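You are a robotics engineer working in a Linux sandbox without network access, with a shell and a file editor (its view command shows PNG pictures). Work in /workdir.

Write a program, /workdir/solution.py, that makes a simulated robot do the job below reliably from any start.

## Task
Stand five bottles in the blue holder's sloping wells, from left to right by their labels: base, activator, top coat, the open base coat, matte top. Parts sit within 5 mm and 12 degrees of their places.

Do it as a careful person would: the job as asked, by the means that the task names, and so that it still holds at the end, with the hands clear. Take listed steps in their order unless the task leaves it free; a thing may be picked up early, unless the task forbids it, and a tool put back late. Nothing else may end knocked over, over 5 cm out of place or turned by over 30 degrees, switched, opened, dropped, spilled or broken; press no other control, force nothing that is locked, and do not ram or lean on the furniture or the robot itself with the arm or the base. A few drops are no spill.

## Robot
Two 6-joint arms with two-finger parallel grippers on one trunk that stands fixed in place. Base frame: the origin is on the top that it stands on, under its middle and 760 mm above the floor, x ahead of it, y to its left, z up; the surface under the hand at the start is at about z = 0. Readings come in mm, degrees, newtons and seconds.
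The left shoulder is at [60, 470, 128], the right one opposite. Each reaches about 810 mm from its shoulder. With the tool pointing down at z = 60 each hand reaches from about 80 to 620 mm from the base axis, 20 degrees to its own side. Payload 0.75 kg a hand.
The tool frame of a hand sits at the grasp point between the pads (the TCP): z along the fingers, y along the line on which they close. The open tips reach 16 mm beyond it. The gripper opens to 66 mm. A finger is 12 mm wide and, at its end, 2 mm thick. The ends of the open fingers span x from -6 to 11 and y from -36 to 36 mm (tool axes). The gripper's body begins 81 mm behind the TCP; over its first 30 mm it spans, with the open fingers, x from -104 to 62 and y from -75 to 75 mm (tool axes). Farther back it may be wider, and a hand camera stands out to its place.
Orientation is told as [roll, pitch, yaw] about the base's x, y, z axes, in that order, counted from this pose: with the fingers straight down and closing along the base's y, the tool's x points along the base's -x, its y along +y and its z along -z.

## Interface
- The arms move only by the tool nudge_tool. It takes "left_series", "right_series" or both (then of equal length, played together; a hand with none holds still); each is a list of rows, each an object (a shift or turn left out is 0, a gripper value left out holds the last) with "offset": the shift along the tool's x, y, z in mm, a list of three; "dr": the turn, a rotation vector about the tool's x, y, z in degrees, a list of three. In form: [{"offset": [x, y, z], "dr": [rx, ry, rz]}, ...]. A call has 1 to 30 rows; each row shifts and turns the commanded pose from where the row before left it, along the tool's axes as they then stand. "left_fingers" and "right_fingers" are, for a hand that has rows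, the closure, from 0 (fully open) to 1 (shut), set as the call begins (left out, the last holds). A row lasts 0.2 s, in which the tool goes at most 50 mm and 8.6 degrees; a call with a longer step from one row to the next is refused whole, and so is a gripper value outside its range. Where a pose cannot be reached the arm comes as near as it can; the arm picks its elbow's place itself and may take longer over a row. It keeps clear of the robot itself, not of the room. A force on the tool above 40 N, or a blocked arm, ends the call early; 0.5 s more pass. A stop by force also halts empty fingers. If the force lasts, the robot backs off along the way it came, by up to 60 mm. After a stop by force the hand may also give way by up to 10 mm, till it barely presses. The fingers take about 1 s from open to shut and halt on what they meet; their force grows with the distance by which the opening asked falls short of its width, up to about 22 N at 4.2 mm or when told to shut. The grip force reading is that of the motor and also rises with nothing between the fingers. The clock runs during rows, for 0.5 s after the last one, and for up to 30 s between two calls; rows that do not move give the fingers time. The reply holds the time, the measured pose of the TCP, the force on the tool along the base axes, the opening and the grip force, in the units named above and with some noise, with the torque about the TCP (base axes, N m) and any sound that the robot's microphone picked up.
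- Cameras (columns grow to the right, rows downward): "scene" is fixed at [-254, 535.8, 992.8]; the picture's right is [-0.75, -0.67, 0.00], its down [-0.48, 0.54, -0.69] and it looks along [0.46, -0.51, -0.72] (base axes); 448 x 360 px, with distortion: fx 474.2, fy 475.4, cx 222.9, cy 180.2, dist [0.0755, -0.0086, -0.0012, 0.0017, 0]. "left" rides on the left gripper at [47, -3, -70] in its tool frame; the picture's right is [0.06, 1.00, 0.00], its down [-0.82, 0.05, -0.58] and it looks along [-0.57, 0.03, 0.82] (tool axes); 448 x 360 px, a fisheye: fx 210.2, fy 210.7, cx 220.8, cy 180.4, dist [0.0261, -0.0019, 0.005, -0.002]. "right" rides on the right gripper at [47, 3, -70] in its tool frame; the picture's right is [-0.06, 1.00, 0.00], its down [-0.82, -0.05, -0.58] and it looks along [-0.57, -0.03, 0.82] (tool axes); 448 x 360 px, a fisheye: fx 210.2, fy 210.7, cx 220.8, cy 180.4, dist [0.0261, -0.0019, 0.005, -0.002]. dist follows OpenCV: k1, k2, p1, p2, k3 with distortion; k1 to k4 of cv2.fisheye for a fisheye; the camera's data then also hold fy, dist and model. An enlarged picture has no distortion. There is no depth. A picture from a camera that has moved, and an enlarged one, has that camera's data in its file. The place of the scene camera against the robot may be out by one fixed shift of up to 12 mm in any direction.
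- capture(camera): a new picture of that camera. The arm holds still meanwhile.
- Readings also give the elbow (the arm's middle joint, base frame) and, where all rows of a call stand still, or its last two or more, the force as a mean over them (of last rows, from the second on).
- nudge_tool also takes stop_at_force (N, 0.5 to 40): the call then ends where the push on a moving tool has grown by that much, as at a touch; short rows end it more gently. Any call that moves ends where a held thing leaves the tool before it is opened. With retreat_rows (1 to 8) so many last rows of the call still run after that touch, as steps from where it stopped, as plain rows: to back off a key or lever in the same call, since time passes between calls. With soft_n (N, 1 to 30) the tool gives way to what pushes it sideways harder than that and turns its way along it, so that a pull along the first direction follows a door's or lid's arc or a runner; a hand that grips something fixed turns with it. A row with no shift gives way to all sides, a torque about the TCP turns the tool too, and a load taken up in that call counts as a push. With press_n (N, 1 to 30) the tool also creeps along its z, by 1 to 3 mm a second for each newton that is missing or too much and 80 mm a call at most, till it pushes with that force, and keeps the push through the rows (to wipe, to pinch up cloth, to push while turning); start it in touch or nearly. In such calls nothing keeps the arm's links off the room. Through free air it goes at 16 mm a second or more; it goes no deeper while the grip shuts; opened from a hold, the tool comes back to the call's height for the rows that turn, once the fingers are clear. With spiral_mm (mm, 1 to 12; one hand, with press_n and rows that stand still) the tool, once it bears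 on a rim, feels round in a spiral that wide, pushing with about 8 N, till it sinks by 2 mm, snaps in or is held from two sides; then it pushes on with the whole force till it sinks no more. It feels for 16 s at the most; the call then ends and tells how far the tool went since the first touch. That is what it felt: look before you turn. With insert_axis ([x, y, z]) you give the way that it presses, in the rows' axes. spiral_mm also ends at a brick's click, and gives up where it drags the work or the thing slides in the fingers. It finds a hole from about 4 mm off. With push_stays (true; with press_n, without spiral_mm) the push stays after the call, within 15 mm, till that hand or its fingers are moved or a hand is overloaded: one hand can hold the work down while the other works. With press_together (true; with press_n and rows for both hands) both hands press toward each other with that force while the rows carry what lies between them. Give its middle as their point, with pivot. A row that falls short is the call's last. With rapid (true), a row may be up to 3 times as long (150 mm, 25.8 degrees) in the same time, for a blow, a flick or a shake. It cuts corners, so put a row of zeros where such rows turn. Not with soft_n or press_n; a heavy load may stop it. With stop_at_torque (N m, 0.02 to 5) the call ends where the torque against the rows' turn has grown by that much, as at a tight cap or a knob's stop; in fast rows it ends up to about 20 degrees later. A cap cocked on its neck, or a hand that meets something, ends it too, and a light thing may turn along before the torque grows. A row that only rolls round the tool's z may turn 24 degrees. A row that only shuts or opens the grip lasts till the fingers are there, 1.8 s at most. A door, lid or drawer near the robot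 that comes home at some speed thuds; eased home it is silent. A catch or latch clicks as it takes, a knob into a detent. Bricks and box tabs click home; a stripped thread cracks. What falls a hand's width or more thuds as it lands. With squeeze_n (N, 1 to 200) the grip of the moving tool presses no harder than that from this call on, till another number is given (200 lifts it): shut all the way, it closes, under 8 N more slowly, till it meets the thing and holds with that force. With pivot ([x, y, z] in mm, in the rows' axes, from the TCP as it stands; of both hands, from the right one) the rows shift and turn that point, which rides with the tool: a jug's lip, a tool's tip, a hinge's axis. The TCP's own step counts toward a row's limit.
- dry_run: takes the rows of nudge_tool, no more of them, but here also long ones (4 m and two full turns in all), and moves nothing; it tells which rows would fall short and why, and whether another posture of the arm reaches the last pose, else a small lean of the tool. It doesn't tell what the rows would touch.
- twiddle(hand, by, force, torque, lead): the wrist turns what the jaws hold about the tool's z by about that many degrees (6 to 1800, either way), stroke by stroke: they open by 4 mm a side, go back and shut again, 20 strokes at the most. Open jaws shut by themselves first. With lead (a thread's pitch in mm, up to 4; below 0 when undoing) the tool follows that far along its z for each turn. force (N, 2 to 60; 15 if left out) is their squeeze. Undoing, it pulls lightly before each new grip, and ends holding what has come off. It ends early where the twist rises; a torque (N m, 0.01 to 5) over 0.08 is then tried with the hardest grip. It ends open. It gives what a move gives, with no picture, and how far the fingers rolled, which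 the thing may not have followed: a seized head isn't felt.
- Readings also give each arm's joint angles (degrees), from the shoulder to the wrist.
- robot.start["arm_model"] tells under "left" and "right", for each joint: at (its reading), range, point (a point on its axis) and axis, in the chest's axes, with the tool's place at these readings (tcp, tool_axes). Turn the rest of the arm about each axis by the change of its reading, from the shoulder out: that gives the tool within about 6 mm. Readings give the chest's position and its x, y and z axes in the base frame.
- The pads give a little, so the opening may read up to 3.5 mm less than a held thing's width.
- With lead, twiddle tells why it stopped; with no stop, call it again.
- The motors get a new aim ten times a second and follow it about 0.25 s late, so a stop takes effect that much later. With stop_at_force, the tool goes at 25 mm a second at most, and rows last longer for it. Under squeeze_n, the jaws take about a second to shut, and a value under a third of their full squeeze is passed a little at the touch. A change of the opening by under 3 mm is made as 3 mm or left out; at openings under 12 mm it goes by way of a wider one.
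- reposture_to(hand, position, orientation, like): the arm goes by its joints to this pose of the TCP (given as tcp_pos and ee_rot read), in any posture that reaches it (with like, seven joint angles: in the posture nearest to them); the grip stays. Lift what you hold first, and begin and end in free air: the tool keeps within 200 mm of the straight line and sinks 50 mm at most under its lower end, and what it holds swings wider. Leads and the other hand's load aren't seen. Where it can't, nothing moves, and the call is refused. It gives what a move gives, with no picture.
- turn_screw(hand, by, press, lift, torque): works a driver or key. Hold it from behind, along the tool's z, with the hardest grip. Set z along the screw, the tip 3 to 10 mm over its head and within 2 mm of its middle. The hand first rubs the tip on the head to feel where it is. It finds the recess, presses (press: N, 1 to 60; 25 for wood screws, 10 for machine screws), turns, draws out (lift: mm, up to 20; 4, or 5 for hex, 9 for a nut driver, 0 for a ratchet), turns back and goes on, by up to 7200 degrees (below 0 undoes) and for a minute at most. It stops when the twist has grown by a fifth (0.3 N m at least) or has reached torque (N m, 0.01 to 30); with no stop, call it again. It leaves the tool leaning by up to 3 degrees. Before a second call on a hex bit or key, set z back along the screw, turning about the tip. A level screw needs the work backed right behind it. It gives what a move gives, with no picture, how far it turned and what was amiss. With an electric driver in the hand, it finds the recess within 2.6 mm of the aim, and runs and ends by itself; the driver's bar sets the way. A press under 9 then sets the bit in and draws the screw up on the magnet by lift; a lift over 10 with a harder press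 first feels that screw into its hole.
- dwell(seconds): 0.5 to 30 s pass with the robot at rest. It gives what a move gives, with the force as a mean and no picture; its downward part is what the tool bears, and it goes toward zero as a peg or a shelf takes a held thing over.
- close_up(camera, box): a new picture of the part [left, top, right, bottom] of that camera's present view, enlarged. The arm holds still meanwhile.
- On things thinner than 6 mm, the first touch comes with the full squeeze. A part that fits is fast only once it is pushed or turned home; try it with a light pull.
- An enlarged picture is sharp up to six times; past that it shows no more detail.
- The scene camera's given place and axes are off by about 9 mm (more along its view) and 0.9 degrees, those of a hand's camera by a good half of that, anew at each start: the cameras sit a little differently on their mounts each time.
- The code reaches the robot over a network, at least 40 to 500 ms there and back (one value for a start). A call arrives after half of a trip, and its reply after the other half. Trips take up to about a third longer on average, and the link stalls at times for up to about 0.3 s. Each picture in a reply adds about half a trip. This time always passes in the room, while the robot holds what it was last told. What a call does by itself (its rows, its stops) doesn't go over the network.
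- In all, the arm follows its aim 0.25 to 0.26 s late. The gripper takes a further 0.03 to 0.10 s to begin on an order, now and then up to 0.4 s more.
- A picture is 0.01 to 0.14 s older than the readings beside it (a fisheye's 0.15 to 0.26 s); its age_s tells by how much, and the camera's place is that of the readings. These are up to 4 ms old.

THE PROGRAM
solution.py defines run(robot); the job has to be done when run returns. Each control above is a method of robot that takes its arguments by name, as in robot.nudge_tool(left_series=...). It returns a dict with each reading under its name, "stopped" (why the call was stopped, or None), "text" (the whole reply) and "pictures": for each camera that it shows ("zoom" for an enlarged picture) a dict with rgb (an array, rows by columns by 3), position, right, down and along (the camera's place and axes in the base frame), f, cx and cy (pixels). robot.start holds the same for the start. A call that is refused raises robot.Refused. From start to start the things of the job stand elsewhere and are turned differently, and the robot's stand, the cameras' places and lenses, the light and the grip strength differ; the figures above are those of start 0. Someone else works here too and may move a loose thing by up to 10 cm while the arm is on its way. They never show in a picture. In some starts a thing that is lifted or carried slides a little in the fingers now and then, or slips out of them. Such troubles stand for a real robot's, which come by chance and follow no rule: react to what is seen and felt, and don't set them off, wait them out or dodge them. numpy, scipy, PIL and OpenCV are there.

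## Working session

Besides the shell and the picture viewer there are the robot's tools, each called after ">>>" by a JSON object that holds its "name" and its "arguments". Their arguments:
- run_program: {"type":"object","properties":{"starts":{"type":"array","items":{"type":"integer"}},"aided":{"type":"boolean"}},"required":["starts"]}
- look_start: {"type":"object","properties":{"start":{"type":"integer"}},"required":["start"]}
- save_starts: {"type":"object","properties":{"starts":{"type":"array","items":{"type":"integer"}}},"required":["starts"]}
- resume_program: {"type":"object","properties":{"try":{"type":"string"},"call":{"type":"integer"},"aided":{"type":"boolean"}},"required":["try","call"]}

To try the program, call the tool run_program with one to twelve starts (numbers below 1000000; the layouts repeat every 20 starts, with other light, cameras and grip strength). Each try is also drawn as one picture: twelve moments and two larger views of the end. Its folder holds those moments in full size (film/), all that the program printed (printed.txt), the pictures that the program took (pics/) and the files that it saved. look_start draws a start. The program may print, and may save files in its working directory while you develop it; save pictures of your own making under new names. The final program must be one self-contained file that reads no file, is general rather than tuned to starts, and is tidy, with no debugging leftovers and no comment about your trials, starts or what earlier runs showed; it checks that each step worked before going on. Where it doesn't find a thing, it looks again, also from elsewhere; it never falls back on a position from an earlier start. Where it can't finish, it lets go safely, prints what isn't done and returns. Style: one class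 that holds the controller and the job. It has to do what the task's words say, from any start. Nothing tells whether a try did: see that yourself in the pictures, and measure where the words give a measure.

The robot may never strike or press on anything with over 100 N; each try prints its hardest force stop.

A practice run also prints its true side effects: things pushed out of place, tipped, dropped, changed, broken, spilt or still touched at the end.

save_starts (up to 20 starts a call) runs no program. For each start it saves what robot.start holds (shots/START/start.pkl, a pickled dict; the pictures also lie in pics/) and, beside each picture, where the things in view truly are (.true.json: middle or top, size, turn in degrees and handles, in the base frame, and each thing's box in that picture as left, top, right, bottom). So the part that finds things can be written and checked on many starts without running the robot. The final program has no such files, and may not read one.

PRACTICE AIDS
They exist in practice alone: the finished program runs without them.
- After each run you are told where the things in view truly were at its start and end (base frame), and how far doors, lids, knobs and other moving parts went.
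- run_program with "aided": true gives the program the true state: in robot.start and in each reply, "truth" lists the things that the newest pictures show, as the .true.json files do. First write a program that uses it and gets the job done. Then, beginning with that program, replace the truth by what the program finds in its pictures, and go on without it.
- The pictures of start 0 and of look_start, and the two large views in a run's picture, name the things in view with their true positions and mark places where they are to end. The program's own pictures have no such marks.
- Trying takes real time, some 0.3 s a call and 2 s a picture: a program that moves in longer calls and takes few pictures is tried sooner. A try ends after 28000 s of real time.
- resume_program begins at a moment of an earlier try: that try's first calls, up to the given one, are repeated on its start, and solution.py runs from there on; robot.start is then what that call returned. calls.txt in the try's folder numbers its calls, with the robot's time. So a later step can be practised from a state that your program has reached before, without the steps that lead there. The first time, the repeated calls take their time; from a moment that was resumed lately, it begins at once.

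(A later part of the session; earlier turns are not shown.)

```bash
                return rows[(points[:, 2] > 1) | (norm(points[:, None, :2] - WELLS[:, :2], axis=2).min(1) > 30)]
            pose, share = self.fit(view, guess, outline, spread, search, mask)
            return frame(pose[:3, 3], swing(guess[:3, 2], pose[:3, 2]) @ guess[:3, :3]), share

        mask = self.cover(view)
        return max(map(fit_from, guesses), key=lambda fit: fit[1])

    def level(self, view, pose):
        """Corrects the arm's lean by a thing that stands upright; gives the thing's corrected pose."""
        arm = view.arm
        if angle(pose[:3, 2], Z) > 9:
            return pose
        seen = inv(view.pose) @ pose
        arm.lean = arm.lean + turn(-azimuth_of(arm.read[:3, 3] - arm.pivots[0]) * Z) @ turn_of(swing(pose[:3, 2], Z))
        self.note_pose(arm, arm.read)
        view.pose = self.pose_of(arm) @ arm.mount
        return view.pose @ seen

    def calibrate_camera(self, arm):
        """Finds where the camera really sits against the fingertips."""
        self.park(arm)
        for station in STATIONS:
            view = self.look(arm, apply(self.pose_of(arm), [[0, y, z] for y in (-58, 58) for z in (45, -20)]))
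            view.pose = arm.given_mount
            outline, mask = self.finger_outline(arm.gap), self.cover(view, fingers=False)
            fits = [self.fit(view, frame(view.pose[:3, 2] * depth), lambda eye: outline, (6, 0.15), 14, mask)
                    for depth in (-16, -8, 0, 8, 16)]
            fingers, share = max(fits, key=lambda fit: fit[1])
            if share > 0.7:
                arm.mount = inv(fingers) @ arm.given_mount
                return
            self.visit(arm, station)
        raise RuntimeError(f"the {arm.name} camera does not make out its fingertips")

    # ------------------------------------------------------------------ the holder

    def well_pose(self, number, height=-WELL_DEPTH, back=0.0):
        """Pose of a bottle whose foot is this far above the rim and this far off the lower wall."""
        return self.holder @ frame(WELLS[number], turn(WELL_SLOPE * Y)) @ frame([-back, 0, height])

    def measure_holder(self, view, guess, search):
        mask = self.cover(view, [bottle for bottle in self.bottles if bottle.seated or bottle is view.arm.load])
        pose, share = self.fit(view, guess, self.holder_outline, (6, 2), search, mask)
        if share < 0.6 or angle(pose[:3, 2], Z) > 9:
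            return False
        self.holder = self.level(view, pose)
        for bottle in self.bottles:
            if bottle.seated:
                bottle.pose = self.well_pose(bottle.number)
        return True

    def sight_holder(self, arm):
        """Measures the whole holder from where the hand is."""
        guess = self.spot_holder(self.look(arm))
        return guess is not None and self.measure_holder(
            self.look(arm, np.vstack([around(well, 45) for well in apply(guess, WELLS)])), guess, 15)

    def find_holder(self, arms):
        for station in STATIONS[1:]:
            for arm in arms:
                if self.visit(arm, station) and self.sight_holder(arm):
                    return
        raise RuntimeError("the holder was not found")

    # ------------------------------------------------------------------ labels

    @staticmethod
    def strokes(image, sigma):
        return blur(image, sigma * PRINT_SCALE) - blur(image, 0.6 * PRINT_SCALE)

    def print_word(self, label):
        """The label's word as it is printed, at the left of a field that is the same for all."""
        font, field = ImageFont.load_default(100), np.array([23.0, 5.2])
        left, _, right, _ = font.getbbox(label, anchor="ls", stroke_width=2)
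        scale = np.array([right - left, 74]) / LABELS[label].size
        image = Image.new("L", tuple((field * scale).astype(int)))
        ImageDraw.Draw(image).text((2 * scale[0] - left, 3.8 * scale[1]), label, 255, font, "ls", stroke_width=2)
        size = tuple((field * PRINT_SCALE).astype(int))
        return self.strokes(cv2.resize(np.float32(image), size, interpolation=cv2.INTER_AREA), 0.35)

    @staticmethod
    def unrolled(view, pose, radius, arcs, heights):
        """The picture on a cylinder round the bottle, at these arcs (mm) from the side that faces the eye."""
        ring = heading(azimuth_of(apply(inv(pose), view.pose[:3, 3])) + np.degrees(arcs / BODY)) * radius
        return sample(view.rgb, project(view, apply(pose, ring + np.multiply.outer(heights, Z)[:, None])), 0)

    def read_label(self, view, bottle):
        """The label whose word shows, or None; turns the bottle's frame to the label."""
        arcs, heights = np.arange(-20, 20, 1 / PRINT_SCALE), np.arange(28.6, 19.4, -1 / PRINT_SCALE)
        strip = self.strokes(self.unrolled(view, bottle.pose, BODY, arcs, heights)[..., 1].copy(), 0.25)
        matches = {label: cv2.matchTemplate(strip, word, cv2.TM_CCOEFF_NORMED).max(0)
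                   for label, word in self.words.items()}
        label, second = sorted(matches, key=lambda label: -matches[label].max())[:2]
        if matches[label].max() < max(0.7, matches[second].max() + 0.08) or LABELS[label].shape is not bottle.shape:
            return None
        middle = np.degrees(arcs[matches[label].argmax() + self.words[label].shape[1] // 2] / BODY)
        facing = azimuth_of(apply(inv(bottle.pose), view.pose[:3, 3])) + middle + LABELS[label].aside
        bottle.pose = bottle.pose @ frame(rot=turn((facing - 180) * Z))
        return label

    def has_colours(self, view, pose, shape):
        """Whether band, shoulder and cap have the colours of this shape."""
        def colour(radius, heights, arc=9):
            patch = self.unrolled(view, pose, radius, np.linspace(-arc, arc, 15), np.array(heights, float))
            return np.median(patch.reshape(-1, 3), 0) + 4

        band, shoulder = colour(BODY, shape.band - np.array([0.6, 1.0, 1.4])), colour(12.3, [34.5, 35.5, 36.5])
        cap = colour(8, [52, 56, 60, 64], 12)
        return (band[0] > 1.3 * band[2] and band[1] > 1.1 * band[2]
                and (shoulder[1] > band[1]) == (shape is PALE) and (cap[0] < 0.55 * band[0]) == (shape is not OPEN))

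    # ------------------------------------------------------------------ finding the bottles

    def bottle(self, label):
        return next((bottle for bottle in self.bottles if bottle.label == label), None)

    def forget(self, *bottles):
        self.bottles = [kept for kept in self.bottles if not any(kept is bottle for bottle in bottles)]

    def is_new(self, pose, within):
        middle = apply(pose, BODY * Z)
        return all(norm((apply(bottle.pose, BODY * Z) - middle)[:2]) > within for bottle in self.bottles)

    def name(self, bottle, label):
        self.forget(self.bottle(label))
        bottle.label, bottle.number = label, list(LABELS).index(label)

    def measure_new(self, arm, point):
        """Measures the unknown bottle that stands, or after a mishap lies, nearest to the point."""
        view, guesses = self.look(arm), []
        for axes in [[Z], heading(np.arange(0, 360, 15))][:1 + self.mishap]:
            spots = [spot for spot in self.spot_bottles(view, axes, point) if self.is_new(spot.pose, 26)]
            if spots:
                guesses.append(max(spots, key=lambda spot: spot.score - norm(spot.pose[:3, 3] - point) / 150).pose)
        if not guesses:
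            return None, view
        view = self.look(arm, np.vstack([self.box_of(guess, PALE, 12) for guess in guesses]))
        guesses += [twisted(guess, np.r_[0, 0, 0, yaw * Z]) for guess in guesses[1:] for yaw in (-10, 10)]
        fits = [(*self.fit_bottle(view, shape, guesses, (8, 4), 14), shape) for shape in SHAPES]
        fits = [(pose, share, shape if self.has_colours(view, pose, shape) else None)
                for pose, share, shape in fits if share > 0.6]
        if not fits:
            return None, view
        pose, _, shape = max(fits, key=lambda fit: (fit[2] is not None, fit[1]))
        return Record(pose=self.level(view, pose), shape=shape, label=None, seated=False), view

    def inspect(self, point):
        """Takes a near look at what was spotted here, from more sides until its label can be read."""
        bottle = None
        for azimuth in (10, 50, -35, 90, -75, 130, -115):
            offsets = np.array([0, -15, 15] + [-30, 30, -50, 50] * (bottle is None))
            arm = self.go_and_see(point * [1, 1, 0] + 45 * Z, azimuth + offsets, 105)
            if arm is None:
                continue
            self.forget(bottle)
            seen, view = self.measure_new(arm, point)
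            bottle = seen or bottle
            if bottle is None:
                return
            self.bottles.append(bottle)
            point = bottle.pose[:3, 3]
            label = seen and seen.shape and self.read_label(view, seen)
            if label:
                self.name(bottle, label)
            if label or bottle.shape is None or bottle.pose[2, 2] < 0.7:
                return

    def name_last_of_shape(self):
        """A bottle whose label cannot be seen is known if it is the only one left of its shape."""
        for shape in SHAPES:
            labels = [label for label in LABELS if LABELS[label].shape is shape and not self.bottle(label)]
            unnamed = [bottle for bottle in self.bottles if bottle.shape is shape and not bottle.label]
            if len(labels) == len(unnamed) == 1:
                self.name(unnamed[0], labels[0])

    def find_bottles(self):
        """Looks over the table from one station after another until every bottle is known."""
        axes = np.r_[[Z], heading(np.arange(0, 360, 30))][:None if self.mishap else 1]
        for station in STATIONS:
            if all(map(self.bottle, LABELS)):
                return
            spots = [spot for arm in self.arms[::-1] if self.visit(arm, station)
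                     for spot in self.spot_bottles(self.look(arm), axes)]
            tried = []
            for spot in sorted(spots, key=lambda spot: norm(spot.pose[:2, 3]) / 500 - spot.score):
                point = apply(spot.pose, BODY * Z)
                if self.is_new(spot.pose, 35) and all(norm(point - other) > 25 for other in tried):
                    tried.append(point)
                    self.inspect(point)
                    self.name_last_of_shape()
                if all(map(self.bottle, LABELS)):
                    return

    # ------------------------------------------------------------------ planning

    @staticmethod
    def grasp_pose(bottle, azimuth, tilt, back=0.0):
        """Tool pose on the bottle's cap or neck, tilted against its axis, this far before the grasp."""
        rot = swing(Z, bottle.pose[:3, 2]) @ pointing(azimuth, tilt)
        return frame(apply(bottle.pose, bottle.shape.grip * Z), rot) @ frame(-(7 + back) * Z)

    @staticmethod
    def holding(hold, target, spin):
        """Tool pose that brings a bottle held like this to the target, the hand spun round the bottle."""
        rot = target[:3, :3] @ pointing(spin, angle(-hold[:3, 2], Z))
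        rot = swing(rot @ hold[:3, 2], target[:3, 2]) @ rot
        return frame(target[:3, 3] - rot @ hold[:3, 3], rot)

    def insertion(self, hold, number, spin):
        """Tool poses with the bottle upright before its well, over it and in it."""
        before = self.holder @ frame(WELLS[number] + [-50, 0, LOW_THINGS + 18 - HOLDER_TOP])
        return [self.holding(hold, target, spin)
                for target in (before, self.well_pose(number, 22), self.well_pose(number))]

    def spins(self, arm, bottle, hold):
        """The spins with which this arm might put the bottle in, and their costs."""
        spins = np.arange(-80, 81, 8)
        stages = [self.insertion(hold, bottle.number, spin) for spin in spins]
        return spins, self.cost(arm, stages, 28, bottle) + abs(spins) / 250

    @staticmethod
    def facing_cost(hold, spins):
        """Favours the spins that bring the label to the front."""
        side = azimuth_of(hold[2, :2])
        return abs(wrapped(spins - side)) / 120

    def plan(self, bottle):
        """Arms, azimuths and tilts with which the bottle can be taken and put in, the best first."""
        lying, options = bottle.pose[2, 2] < 0.7, []
        azimuths = [azimuth_of(bottle.pose[:3, 2])] if lying else np.arange(-120, 121, 8)
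        for arm in self.arms:
            for tilt in (62, 70, 78, 86) if lying else (30, 36, 42, 48, 55):
                stages = [[self.grasp_pose(bottle, azimuth, tilt, back) for back in (0, 30, 85)]
                          for azimuth in azimuths]
                holds = [inv(stage[0]) @ bottle.pose for stage in stages]
                spins, costs = self.spins(arm, bottle, holds[0])
                for azimuth, hold, cost in zip(azimuths, holds, self.cost(arm, stages, 34, bottle)):
                    cost += (costs + self.facing_cost(hold, spins)).min() + abs(tilt - 40) / 60
                    if np.isfinite(cost):
                        options.append((cost, arm, azimuth, tilt))
        return [option[1:] for option in sorted(options, key=lambda option: option[0])]

    # ------------------------------------------------------------------ handling a bottle

    def measure_free(self, arm, bottle, search):
        """Measures a bottle that the hand is nearing; forgets it if it is not there any more."""
        view = self.look(arm, self.box_of(bottle.pose, bottle.shape, search + 3))
        pose, share = self.fit_bottle(view, bottle.shape, [bottle.pose], (6, 3), search)
        found = share > 0.55 and distance(pose, bottle.pose) < search + 8
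        if found:
            bottle.pose = self.level(view, pose)
        if not found or self.read_label(view, bottle) not in (None, bottle.label):
            self.forget(bottle)
            self.mishap = True
            raise RuntimeError("it is not where it was")

    def measure_held(self, arm, spread=(3, 3)):
        """Measures how the bottle sits in the fingers, where it may have slid; gives the picture."""
        bottle = arm.load
        if arm.gap < bottle.shape.width[0]:
            raise RuntimeError("it has slipped out of the fingers")
        view = self.look(arm, np.r_[self.box_of(bottle.pose, bottle.shape, 6), around(bottle.pose[:3, 3], 45)])
        pose, share = self.fit_bottle(view, bottle.shape, [bottle.pose], spread, 0)
        if share < 0.62:
            tool = self.pose_of(arm)
            guesses = [tool @ frame(rot=turn(pivot * Y)) @ arm.hold @ frame(-slide * Z)
                       for slide in (0, 5, 10, 15, 20, 25) for pivot in (-20, -10, 0, 10, 20)]
            slid, slid_share = self.fit_bottle(view, bottle.shape, guesses, (3, 3), 3)
            if slid_share > share + 0.12:
                pose, share = slid, slid_share
        if share > 0.45:
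            arm.hold, bottle.pose = inv(self.pose_of(arm)) @ pose, pose
        view.shows_load = share > 0.45
        return view

    def pick(self, bottle):
        """Takes the bottle and lifts it; gives the arm."""
        for arm, azimuth, tilt in self.plan(bottle)[:12]:
            if self.travel(arm, self.grasp_pose(bottle, azimuth, tilt, 85),
                           [self.grasp_pose(bottle, azimuth, tilt)], opening=34):
                break
        else:
            raise RuntimeError("no hand can take it to its well")
        self.measure_free(arm, bottle, 22)
        for back in (30, 8, 0, 0, 0):
            if bottle.pose[2, 2] < 0.7:
                azimuth = azimuth_of(bottle.pose[:3, 2])
            self.glide(arm, self.grasp_pose(bottle, azimuth, tilt, back), 60 if back > 8 else 30)
            self.measure_free(arm, bottle, 9 if back > 8 else 4)
            off = (inv(self.pose_of(arm)) @ self.grasp_pose(bottle, azimuth, tilt))[:3, 3]
            if (abs(off) < [2, 1.5, 2]).all():
                break
        if norm(off) > 6:
            raise RuntimeError("the hand does not get to it")
        self.set_fingers(arm, 0)
        if not bottle.shape.width[0] < arm.gap < bottle.shape.width[1]:
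            raise RuntimeError("the fingers did not get hold of it")
        upright = bottle.pose[2, 2] > 0.7
        bottle.rest = bottle.pose if upright else frame(apply(bottle.pose, BODY * Z) - BODY * Z)
        arm.load, arm.hold = bottle, inv(self.pose_of(arm)) @ bottle.pose
        self.glide(arm, shifted(self.pose_of(arm), 45 * bottle.rest[:3, 2]), 60)
        self.measure_held(arm)
        return arm

    def bring(self, arm):
        """Carries the bottle to before its well and measures the holder there; gives the spin."""
        bottle = arm.load
        for _ in range(4):
            spins, costs = self.spins(arm, bottle, arm.hold)
            costs += self.facing_cost(arm.hold, spins)
            for spin in spins[costs.argsort()[:np.isfinite(costs).sum()]]:
                before, *then = self.insertion(arm.hold, bottle.number, spin)
                if self.travel(arm, before, then):
                    break
            else:
                raise RuntimeError("this hand cannot reach the well")
            expected, view = self.holder, self.measure_held(arm)
            if not (self.measure_holder(view, expected, 18) or self.sight_holder(arm)):
                self.find_holder([arm])
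            elif distance(self.holder, expected) < 25 and angle(self.holder[:3, 0], expected[:3, 0]) < 10:
                return spin
        raise RuntimeError("the holder does not stay in sight")

    def insert(self, arm, spin):
        """Lines the bottle up with its well and lowers it in, looking at both after every step."""
        bottle = arm.load
        height, steps = None, [(22, 2.0), (8, 2.0), (1, 1.5), (-9, 0.5), (-16, 0.0)]
        for _ in range(14):
            height, back = steps[0]
            target = self.well_pose(bottle.number, height, back)
            self.glide(arm, self.holding(arm.hold, target, spin), 70 if height > 20 else 30)
            view = self.measure_held(arm, (3, 3) if height > 0 else (0.6, 0.6))
            seen = self.measure_holder(view, self.holder, 10 if height > 20 else 3) and view.shows_load
            off = (inv(self.well_pose(bottle.number, height, back)) @ bottle.pose)[:3, 3]
            if height > 0 and not seen:
                raise RuntimeError("the bottle and its well cannot be made out")
            if height < 0 and height + off[2] < -13:
                return
            if height < 0 and off[2] > 7:
                steps = [(8, 2.0), (1, 1.5), (-9, 0.5), (-16, 0.0)]
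            elif len(steps) > 1 and (height < 0 or norm(off[:2]) < (2.0 if height < 5 else 4.0)):
                steps = steps[1:]
            elif len(steps) == 1 and height + off[2] < -10:
                return
        raise RuntimeError("it does not go into its well")

    def let_go(self, arm):
        """Opens the fingers a little and draws the hand back along them."""
        arm.load = None
        self.set_fingers(arm, max(arm.gap + 14, 28))
        self.glide(arm, self.pose_of(arm) @ frame(-45 * Z), 60)

    def sits_in_well(self, arm, bottle):
        """Whether the bottle shows at the bottom of its well; notes its pose where it is stuck higher."""
        seat = self.well_pose(bottle.number)
        view = self.look(arm, np.r_[self.box_of(seat, bottle.shape, 12), around(seat[:3, 3], 60)])
        self.measure_holder(view, self.holder, 6)
        guesses = [self.well_pose(bottle.number, height) for height in (-WELL_DEPTH, -12, -4)]
        pose, share = self.fit_bottle(view, bottle.shape, guesses[:1], (1.5, 1.5), 0)
        if share < 0.6:
            pose, share = self.fit_bottle(view, bottle.shape, guesses, (3, 3), 4)
        if share < 0.5:
            self.forget(bottle)
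            self.mishap = True
            return False
        bottle.pose = pose
        bottle.seated = distance(pose, guesses[0]) < 5 and angle(pose[:3, 2], guesses[0][:3, 2]) < 9
        return bottle.seated

    def rack(self, label):
        if self.holder is None:
            self.find_holder(self.arms)
        if not self.bottle(label):
            self.find_bottles()
        bottle = self.bottle(label)
        if not bottle:
            raise RuntimeError("it was not found")
        arm = self.pick(bottle)
        self.insert(arm, self.bring(arm))
        self.let_go(arm)
        if not self.sits_in_well(arm, bottle):
            raise RuntimeError("it is not seen sitting in its well")

    def free_hand(self, arm):
        """After a failed step: puts a held bottle back where it stood, and takes the open hand away."""
        bottle = arm.load
        if bottle and arm.gap > bottle.shape.width[0]:
            self.glide(arm, shifted(self.pose_of(arm), 25 * bottle.pose[:3, 2] * (bottle.pose[2, 2] > 0.7)), 40)
            spins = np.arange(-120, 121, 15)
            stages = [[self.holding(arm.hold, bottle.rest @ frame(h * Z), spin) for h in (25, 0)] for spin in spins]
            for above, down in [stages[k] for k in self.cost(arm, stages, 30, bottle).argsort()[:8]]:
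                if self.travel(arm, above, [down]):
                    self.glide(arm, down, 25)
                    break
            else:
                raise RuntimeError("there is no way to put it down")
        elif bottle:
            self.forget(bottle)
            self.mishap = True
        if bottle or distance(arm.read, arm.park) > 30 and self.lowest(arm, self.pose_of(arm)) < TALL_THINGS:
            self.let_go(arm)

    # ------------------------------------------------------------------ the job

    def attempt(self, what, step, *arguments):
        try:
            step(*arguments)
            return True
        except (RuntimeError, self.robot.Refused) as trouble:
            print(f"{what}: {trouble}")
            return False

    def undone(self):
        return [label for label in LABELS if not (self.bottle(label) and self.bottle(label).seated)]

    def run(self):
        if all([self.attempt("getting ready", self.calibrate_camera, arm) for arm in self.arms]):
            for label in list(LABELS) * 2:
                for _ in range(3):
                    if label in self.undone() and not self.attempt(label, self.rack, label):
                        for arm in self.arms:
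                            self.attempt("letting go", self.free_hand, arm)
        for arm in self.arms:
            self.attempt("parking", self.park, arm)
        print("Not in their wells: " + ", ".join(self.undone()) if self.undone() else "All five bottles are in.")


def run(robot):
    BottleRacker(robot).run()
E
cat > dev3.py <<'E'


import pickle, time, traceback
np.set_printoptions(suppress=True,linewidth=200,precision=2)
_out=open('dev.txt','w')
def P(*a): print(*a,file=_out,flush=True)
class Log:
    def __init__(s,robot): s._r=robot; s.start=robot.start; s.Refused=robot.Refused; s.log=[('start',{},robot.start)]
    def __getattr__(s,n):
        f=getattr(s._r,n)
        def g(**k):
            r=f(**k); s.log.append((n,k,r))
            if r.get('stopped'): P('   STOPPED',len(s.log)-1,r['stopped'])
            extra=[l for l in r['text'].split('\n') if n=='nudge_tool' and not l.startswith(('t:','left_','right_','chest','left joints','right joints'))]
            if extra: P('   TEXT',len(s.log)-1,extra)
            if n=='dry_run' and 'short' in r['text']: P('   DRY',len(s.log)-1,r['text'][:330])
            return r
        return g
    def save(s): pickle.dump(s.log,open('log.pkl','wb'))
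def _pp(p): return f'{p[:3,3].round(1)} ax{p[:3,2].round(2)}'
class Dev(BottleRacker):
    def N(self): return len(self.robot.log)-1
    def draw(self,view,pose,outline,mask):
        if not hasattr(view,'dbg'): view.dbg=np.clip(view.rgb[...,::-1]**.8*3.03,0,255).astype(np.uint8).copy(); view.n=self.N()
        rows,uv,nr=self.in_picture(view,pose,outline(apply(inv(pose),view.pose[:3,3])),mask)
        if len(rows):
            o,s=self.find_edges(view,uv,nr,rows[:,9:],2.5)
            for (u,v),ok in zip(uv,(abs(o)<1)&(s>3)): cv2.circle(view.dbg,(int(u*8),int(v*8)),7,(0,255,0) if ok else (0,0,255),-1,cv2.LINE_AA,3)
        cv2.imwrite(f'fit{view.n:03d}.jpg',view.dbg)
    def fit(self,view,guess,outline,spread,search,mask):
        pose,share=super().fit(view,guess,outline,spread,search,mask)
        if outline==self.holder_outline: self.draw(view,pose,outline,mask); P('     holderfit',self.N(),'%.2f'%share,twist(guess,pose).round(1),pose[:3,3].round(1))
        if spread==(6,.15) and share>.6: P('   finger %.2f'%share,pose[:3,3])
        return pose,share
    def fit_bottle(self,view,shape,guesses,spread,search):
        pose,share=super().fit_bottle(view,shape,guesses,spread,search)
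        self.draw(view,pose,lambda e:self.bottle_outline(shape,e),self.cover(view)); P('     fit',self.N(),shape.name,len(guesses),'%.2f'%share,twist(guesses[0],pose).round(1),_pp(pose))
        return pose,share
    def spot_bottles(self,view,axes,near=None):
        S=super().spot_bottles(view,axes,near)
        i=np.clip(view.rgb[...,::-1],0,255).astype(np.uint8).copy()
        for s in S:
            a,b=project(view,apply(s.pose,[[0,0,0],[0,0,s.shape.top]])).astype(int); cv2.line(i,tuple(a),tuple(b),(0,255,0),1); cv2.putText(i,f'{s.shape.name[0]}{s.score*100:.0f}',tuple(a),0,.4,(255,0,0),1)
        cv2.imwrite(f'spot{self.N():03d}_{len(axes)}.jpg',i)
        P('   spots',self.N(),' '.join(f'{s.shape.name[0]}{s.score:.2f}({s.pose[0,3]:.0f},{s.pose[1,3]:.0f}{"" if s.pose[2,2]>.5 else " L%.0f"%azimuth_of(s.pose[:3,2])})' for s in S)); return S
    def spot_holder(self,view):
        g=super().spot_holder(view); P('   spot_holder',self.N(),None if g is None else (g[:3,3],round(azimuth_of(g[:3,0])))); return g
    def has_colours(self,view,pose,shape):
        r=super().has_colours(view,pose,shape)
        c=lambda radius,heights,arc=9:(np.median(self.unrolled(view,pose,radius,np.linspace(-arc,arc,15),np.array(heights,float)).reshape(-1,3),0)+4).round().astype(int)
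        P('     colours',shape.name,r,'band',c(BODY,shape.band-np.array([.6,1,1.4])),'sh',c(12.3,[34.5,35.5,36.5]),'cap',c(8,[52,56,60,64],12)); return r
    def read_label(self,view,bottle):
        arcs,heights=np.arange(-20,20,1/PRINT_SCALE),np.arange(28.6,19.4,-1/PRINT_SCALE)
        strip=self.strokes(self.unrolled(view,bottle.pose,BODY,arcs,heights)[...,1].copy(),.25)
        sc=np.array([cv2.matchTemplate(strip,w,cv2.TM_CCOEFF_NORMED).max() for w in self.words.values()])
        r=super().read_label(view,bottle); P('     read',r,sc,'yaw %.0f'%(azimuth_of(bottle.pose[:3,0])-90)); return r
    def inspect(self,point): P('  inspect',self.N(),point); return super().inspect(point)
    def plan(self,b):
        t=time.time(); r=super().plan(b); P('  plan',b.label,_pp(b.pose),len(r),[(a.name,int(z),t_) for a,z,t_ in r[:3]],'%.1fs'%(time.time()-t)); return r
    def travel(self,arm,goal,then=(),opening=None):
        r=super().travel(arm,goal,then,opening); P('   travel',self.N(),arm.name,_pp(goal),r,'err',twist(self.pose_of(arm),goal).round(1) if r else '','lean',arm.lean[:2]); return r
    def glide(self,arm,goal,speed):
        super().glide(arm,goal,speed); P('    glide',self.N(),'err',twist(self.pose_of(arm),goal).round(1),'F',self.robot.log[-1][2][arm.name+'_contact_force'],'gap',arm.gap)
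    def measure_held(self,arm,spread=(3,3)):
        h=arm.hold; v=super().measure_held(arm,spread); d=inv(h)@arm.hold
        if norm(d[:3,3])>4: print('   SLID',arm.load.label,self.N(),d[:3,3].round(1),np.degrees(d[:2,2]).round(1)); P('   SLID',d[:3,3])
        return v
    def measure_holder(self,view,guess,search):
        r=super().measure_holder(view,guess,search); b=view.arm.load
        if b: d=inv(self.well_pose(b.number,0))@b.pose; P('     REL',d[:3,3].round(1),np.degrees(d[:2,2]).round(1))
        return r
    def insert(self,arm,spin): P('  insert spin',spin); return super().insert(arm,spin)
    def rack(self,label): P('==',label,self.N()); return super().rack(label)
    def attempt(self,what,step,*a):
        r=super().attempt(what,step,*a)
        if not r: P('  FAILED',what,self.N()); print('    at call',self.N())
        return r
def run(robot):
    robot=Log(robot)
    try: Dev(robot).run()
    finally: robot.save()
E
cat > t9.py <<'E'
import pickle,json,glob,time
exec(open('main.py').read())
np.set_printoptions(suppress=True,linewidth=200,precision=2)
NM=['dip base bottle','activator bottle','top coat bottle','base coat gel bottle','matte top coat bottle']
SH={7:100,4:-50,8:-50,11:-50,10:-100,13:-100,19:-100}
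def layout(s):
    T={}
    for f in glob.glob(f'shots/{s}/pics/*.true.json'):
        for t in json.load(open(f))['things']: T[t['name']]=t
    J=BottleRacker(Record(start=pickle.load(open(f'shots/{s}/start.pkl','rb'))))
    J.holder=frame([412,SH.get(s,0),30])
    J.bottles=[Record(label=l,number=k,shape=LABELS[l].shape,seated=False,pose=frame([*T[n]['centre'][:2],0],turn((T[n]['yaw']+90)*Z))) for k,(l,n) in enumerate(zip(LABELS,NM))]
    return J
def show(J,b):
    o=J.plan(b)
    if not o: return 'NONE'
    a,az,t=o[0]; g=J.grasp_pose(b,az,t); hold=inv(g)@b.pose
    sp,c=J.spins(a,b,hold); k=(c+J.facing_cost(hold,sp)).argmin(); ins=J.insertion(hold,b.number,sp[k])
    gs=[J.grasp_pose(b,az,t,x) for x in (0,30,85)]
    return f'{a.name[0]} {az:4.0f} t{t} s{sp[k]:3d} f{azimuth_of((ins[0]@hold)[:3,0]):4.0f} {J.strain(a,gs).max():.1f}/{J.strain(a,ins).max():.1f} c{min(J.clearance(p,34,b) for p in gs):3.0f}/{min(99,*(J.clearance(p,28,b) for p in ins)):2.0f}'
if __name__=='__main__':
  for s in range(20):
    J=layout(s); out=[]; t=time.time()
    for b in J.bottles: out.append(show(J,b)); b.seated=True; b.pose=J.well_pose(b.number)
    print('%2d'%s,' | '.join(out))
  print(time.time()-t)
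E
python3 t9.py
```

```text
 0 l   32 t30 s-24 f  11 0.0/0.0 c 21/54 | r   24 t42 s 40 f  -4 0.1/0.4 c 15/14 | r   80 t30 s 48 f   3 0.1/0.1 c 50/19 | r  104 t30 s 80 f -27 0.0/0.1 c117/17 | r   24 t42 s-16 f   6 0.0/0.0 c120/16
 1 l   40 t36 s -8 f   1 0.0/0.0 c 20/49 | r   16 t42 s 40 f   2 0.0/0.4 c 44/14 | r   72 t30 s 48 f   4 0.2/0.1 c 62/19 | r  104 t30 s 80 f -23 0.0/0.1 c125/17 | r   24 t42 s -8 f   1 0.0/0.0 c116/16
 2 l    8 t42 s-16 f   6 0.0/0.1 c 23/38 | r   16 t42 s 40 f  -3 0.0/0.4 c 42/14 | r   80 t30 s 48 f   1 0.2/0.1 c 36/19 | r  104 t30 s 80 f -31 0.1/0.1 c127/17 | r    8 t42 s -8 f   2 0.0/0.0 c130/16
 3 l   16 t42 s-16 f   2 0.0/0.1 c 23/32 | r   24 t42 s 40 f  17 0.0/0.4 c 39/14 | r   64 t30 s 48 f   4 0.0/0.1 c 45/19 | r  104 t30 s 80 f -16 0.0/0.1 c130/17 | r   16 t42 s -8 f   4 0.0/0.0 c125/16
 4 l   32 t42 s  0 f   5 0.0/0.0 c 20/44 | r   16 t42 s 32 f  10 0.0/0.4 c 45/13 | r   24 t42 s  8 f   5 0.0/0.0 c 22/14 | r   96 t42 s 80 f -19 0.1/0.4 c106/17 | r    8 t42 s -8 f   4 0.0/0.0 c132/16
 5 l   24 t36 s -8 f   2 0.0/0.0 c 22/42 | r   24 t42 s 40 f   8 0.1/0.4 c 21/14 | r   80 t30 s 48 f   0 0.2/0.1 c 44/19 | r  104 t30 s 80 f -25 0.0/0.1 c123/17 | r   24 t42 s-16 f   3 0.0/0.0 c132/16
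 6 l   48 t36 s -8 f   3 0.0/0.0 c 21/42 | l  -48 t30 s-56 f   3 0.1/0.2 c 18/15 | r   88 t36 s 40 f   0 0.0/0.3 c 35/16 | r  104 t30 s 80 f -23 0.0/0.1 c119/17 | r   24 t42 s -8 f   4 0.0/0.0 c129/16
 7 l    8 t42 s -8 f  29 0.0/0.1 c 19/39 | l   32 t42 s 40 f   4 0.2/0.1 c 52/14 | l   64 t42 s 32 f  -3 0.0/0.1 c 37/16 | r   16 t42 s 40 f  17 0.0/0.5 c111/13 | l    0 t42 s -8 f  -3 0.0/0.0 c136/16
 8 l   -8 t30 s-72 f   2 0.0/0.1 c 23/56 | r   24 t42 s 32 f   8 0.2/0.4 c 42/13 | r   80 t30 s 40 f  -2 0.0/0.2 c 41/17 | r   96 t42 s 80 f -23 0.1/0.4 c128/17 | r    8 t42 s -8 f  -1 0.0/0.0 c131/16
 9 l   32 t36 s-16 f   0 0.0/0.0 c 20/42 | r   24 t42 s 40 f   9 0.0/0.4 c 33/14 | r   80 t30 s 48 f   0 0.2/0.1 c 44/19 | r  104 t30 s 80 f -29 0.1/0.1 c139/17 | r    8 t42 s -8 f   4 0.0/0.0 c133/16
10 l   16 t42 s-16 f   4 0.0/0.0 c 40/44 | r   16 t36 s 32 f   5 0.1/0.4 c 34/13 | r  104 t30 s 72 f  -0 0.0/0.2 c 24/20 | r   96 t42 s 80 f -25 0.1/0.3 c 96/17 | r    8 t42 s -8 f  -1 0.0/0.0 c128/16
11 l   32 t36 s-24 f  16 0.0/0.0 c 20/45 | r   16 t42 s 32 f   9 0.0/0.4 c 31/13 | r   72 t30 s 40 f  -2 0.2/0.2 c 60/17 | r   96 t42 s 80 f -25 0.2/0.4 c105/17 | r   24 t42 s-16 f   2 0.0/0.0 c124/16
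12 l  -16 t42 s-16 f  42 0.0/0.1 c 19/41 | l  -40 t30 s-56 f  -2 0.0/0.2 c 19/15 | r   64 t30 s 48 f   3 0.0/0.1 c 44/19 | r  104 t30 s 80 f -25 0.0/0.1 c135/17 | r   16 t42 s -8 f  -3 0.0/0.0 c124/16
13 l   16 t42 s-24 f  -2 0.0/0.0 c 25/39 | r  112 t36 s 80 f -32 0.1/0.2 c 29/17 | r  104 t30 s 80 f   1 0.0/0.1 c 20/18 | r   88 t42 s 80 f  -8 0.2/0.3 c101/17 | r   16 t42 s -8 f   4 0.0/0.0 c137/16
14 l   40 t30 s-24 f  14 0.0/0.0 c 22/50 | r   24 t42 s 40 f  23 0.0/0.4 c 28/14 | r   80 t30 s 48 f   2 0.0/0.1 c 34/19 | r  104 t30 s 80 f -27 0.0/0.1 c117/17 | r   32 t42 s-16 f   4 0.2/0.0 c117/16
15 l   16 t42 s-16 f  -1 0.0/0.1 c 23/46 | r   16 t42 s 40 f   3 0.0/0.4 c 37/14 | r   96 t36 s 40 f   1 0.0/0.3 c 40/16 | r  104 t30 s 80 f -23 0.0/0.1 c126/17 | r   32 t42 s-16 f   6 0.2/0.0 c118/16
16 l   32 t42 s  0 f   1 0.0/0.0 c 34/46 | r    8 t42 s 40 f   3 0.0/0.4 c 30/14 | r   72 t30 s 48 f  -2 0.0/0.1 c 52/19 | r  104 t30 s 80 f  -9 0.1/0.1 c137/17 | r   24 t42 s-16 f   4 0.0/0.0 c112/16
17 l   24 t30 s -8 f  -0 0.0/0.0 c 21/42 | r   24 t42 s 40 f  18 0.1/0.4 c 58/14 | r   80 t30 s 48 f   0 0.2/0.1 c 44/19 | r  104 t30 s 80 f -23 0.0/0.1 c122/17 | r   16 t42 s -8 f   1 0.0/0.0 c128/16
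18 l  -16 t30 s-72 f  -2 0.0/0.2 c 20/57 | r    8 t42 s 40 f   1 0.0/0.4 c 56/14 | r   80 t30 s 48 f   0 0.2/0.1 c 35/19 | r  104 t30 s 80 f -27 0.0/0.1 c117/17 | r    8 t42 s -8 f   1 0.0/0.0 c128/16
19 l    8 t42 s-24 f   8 0.0/0.0 c 28/41 | r   16 t36 s 32 f   8 0.1/0.4 c 26/13 | r  120 t30 s 80 f   0 0.0/0.1 c 27/18 | r   88 t42 s 80 f -11 0.2/0.3 c 96/17 | r   24 t42 s -8 f  -0 0.1/0.0 c129/16
3.566828966140747
```

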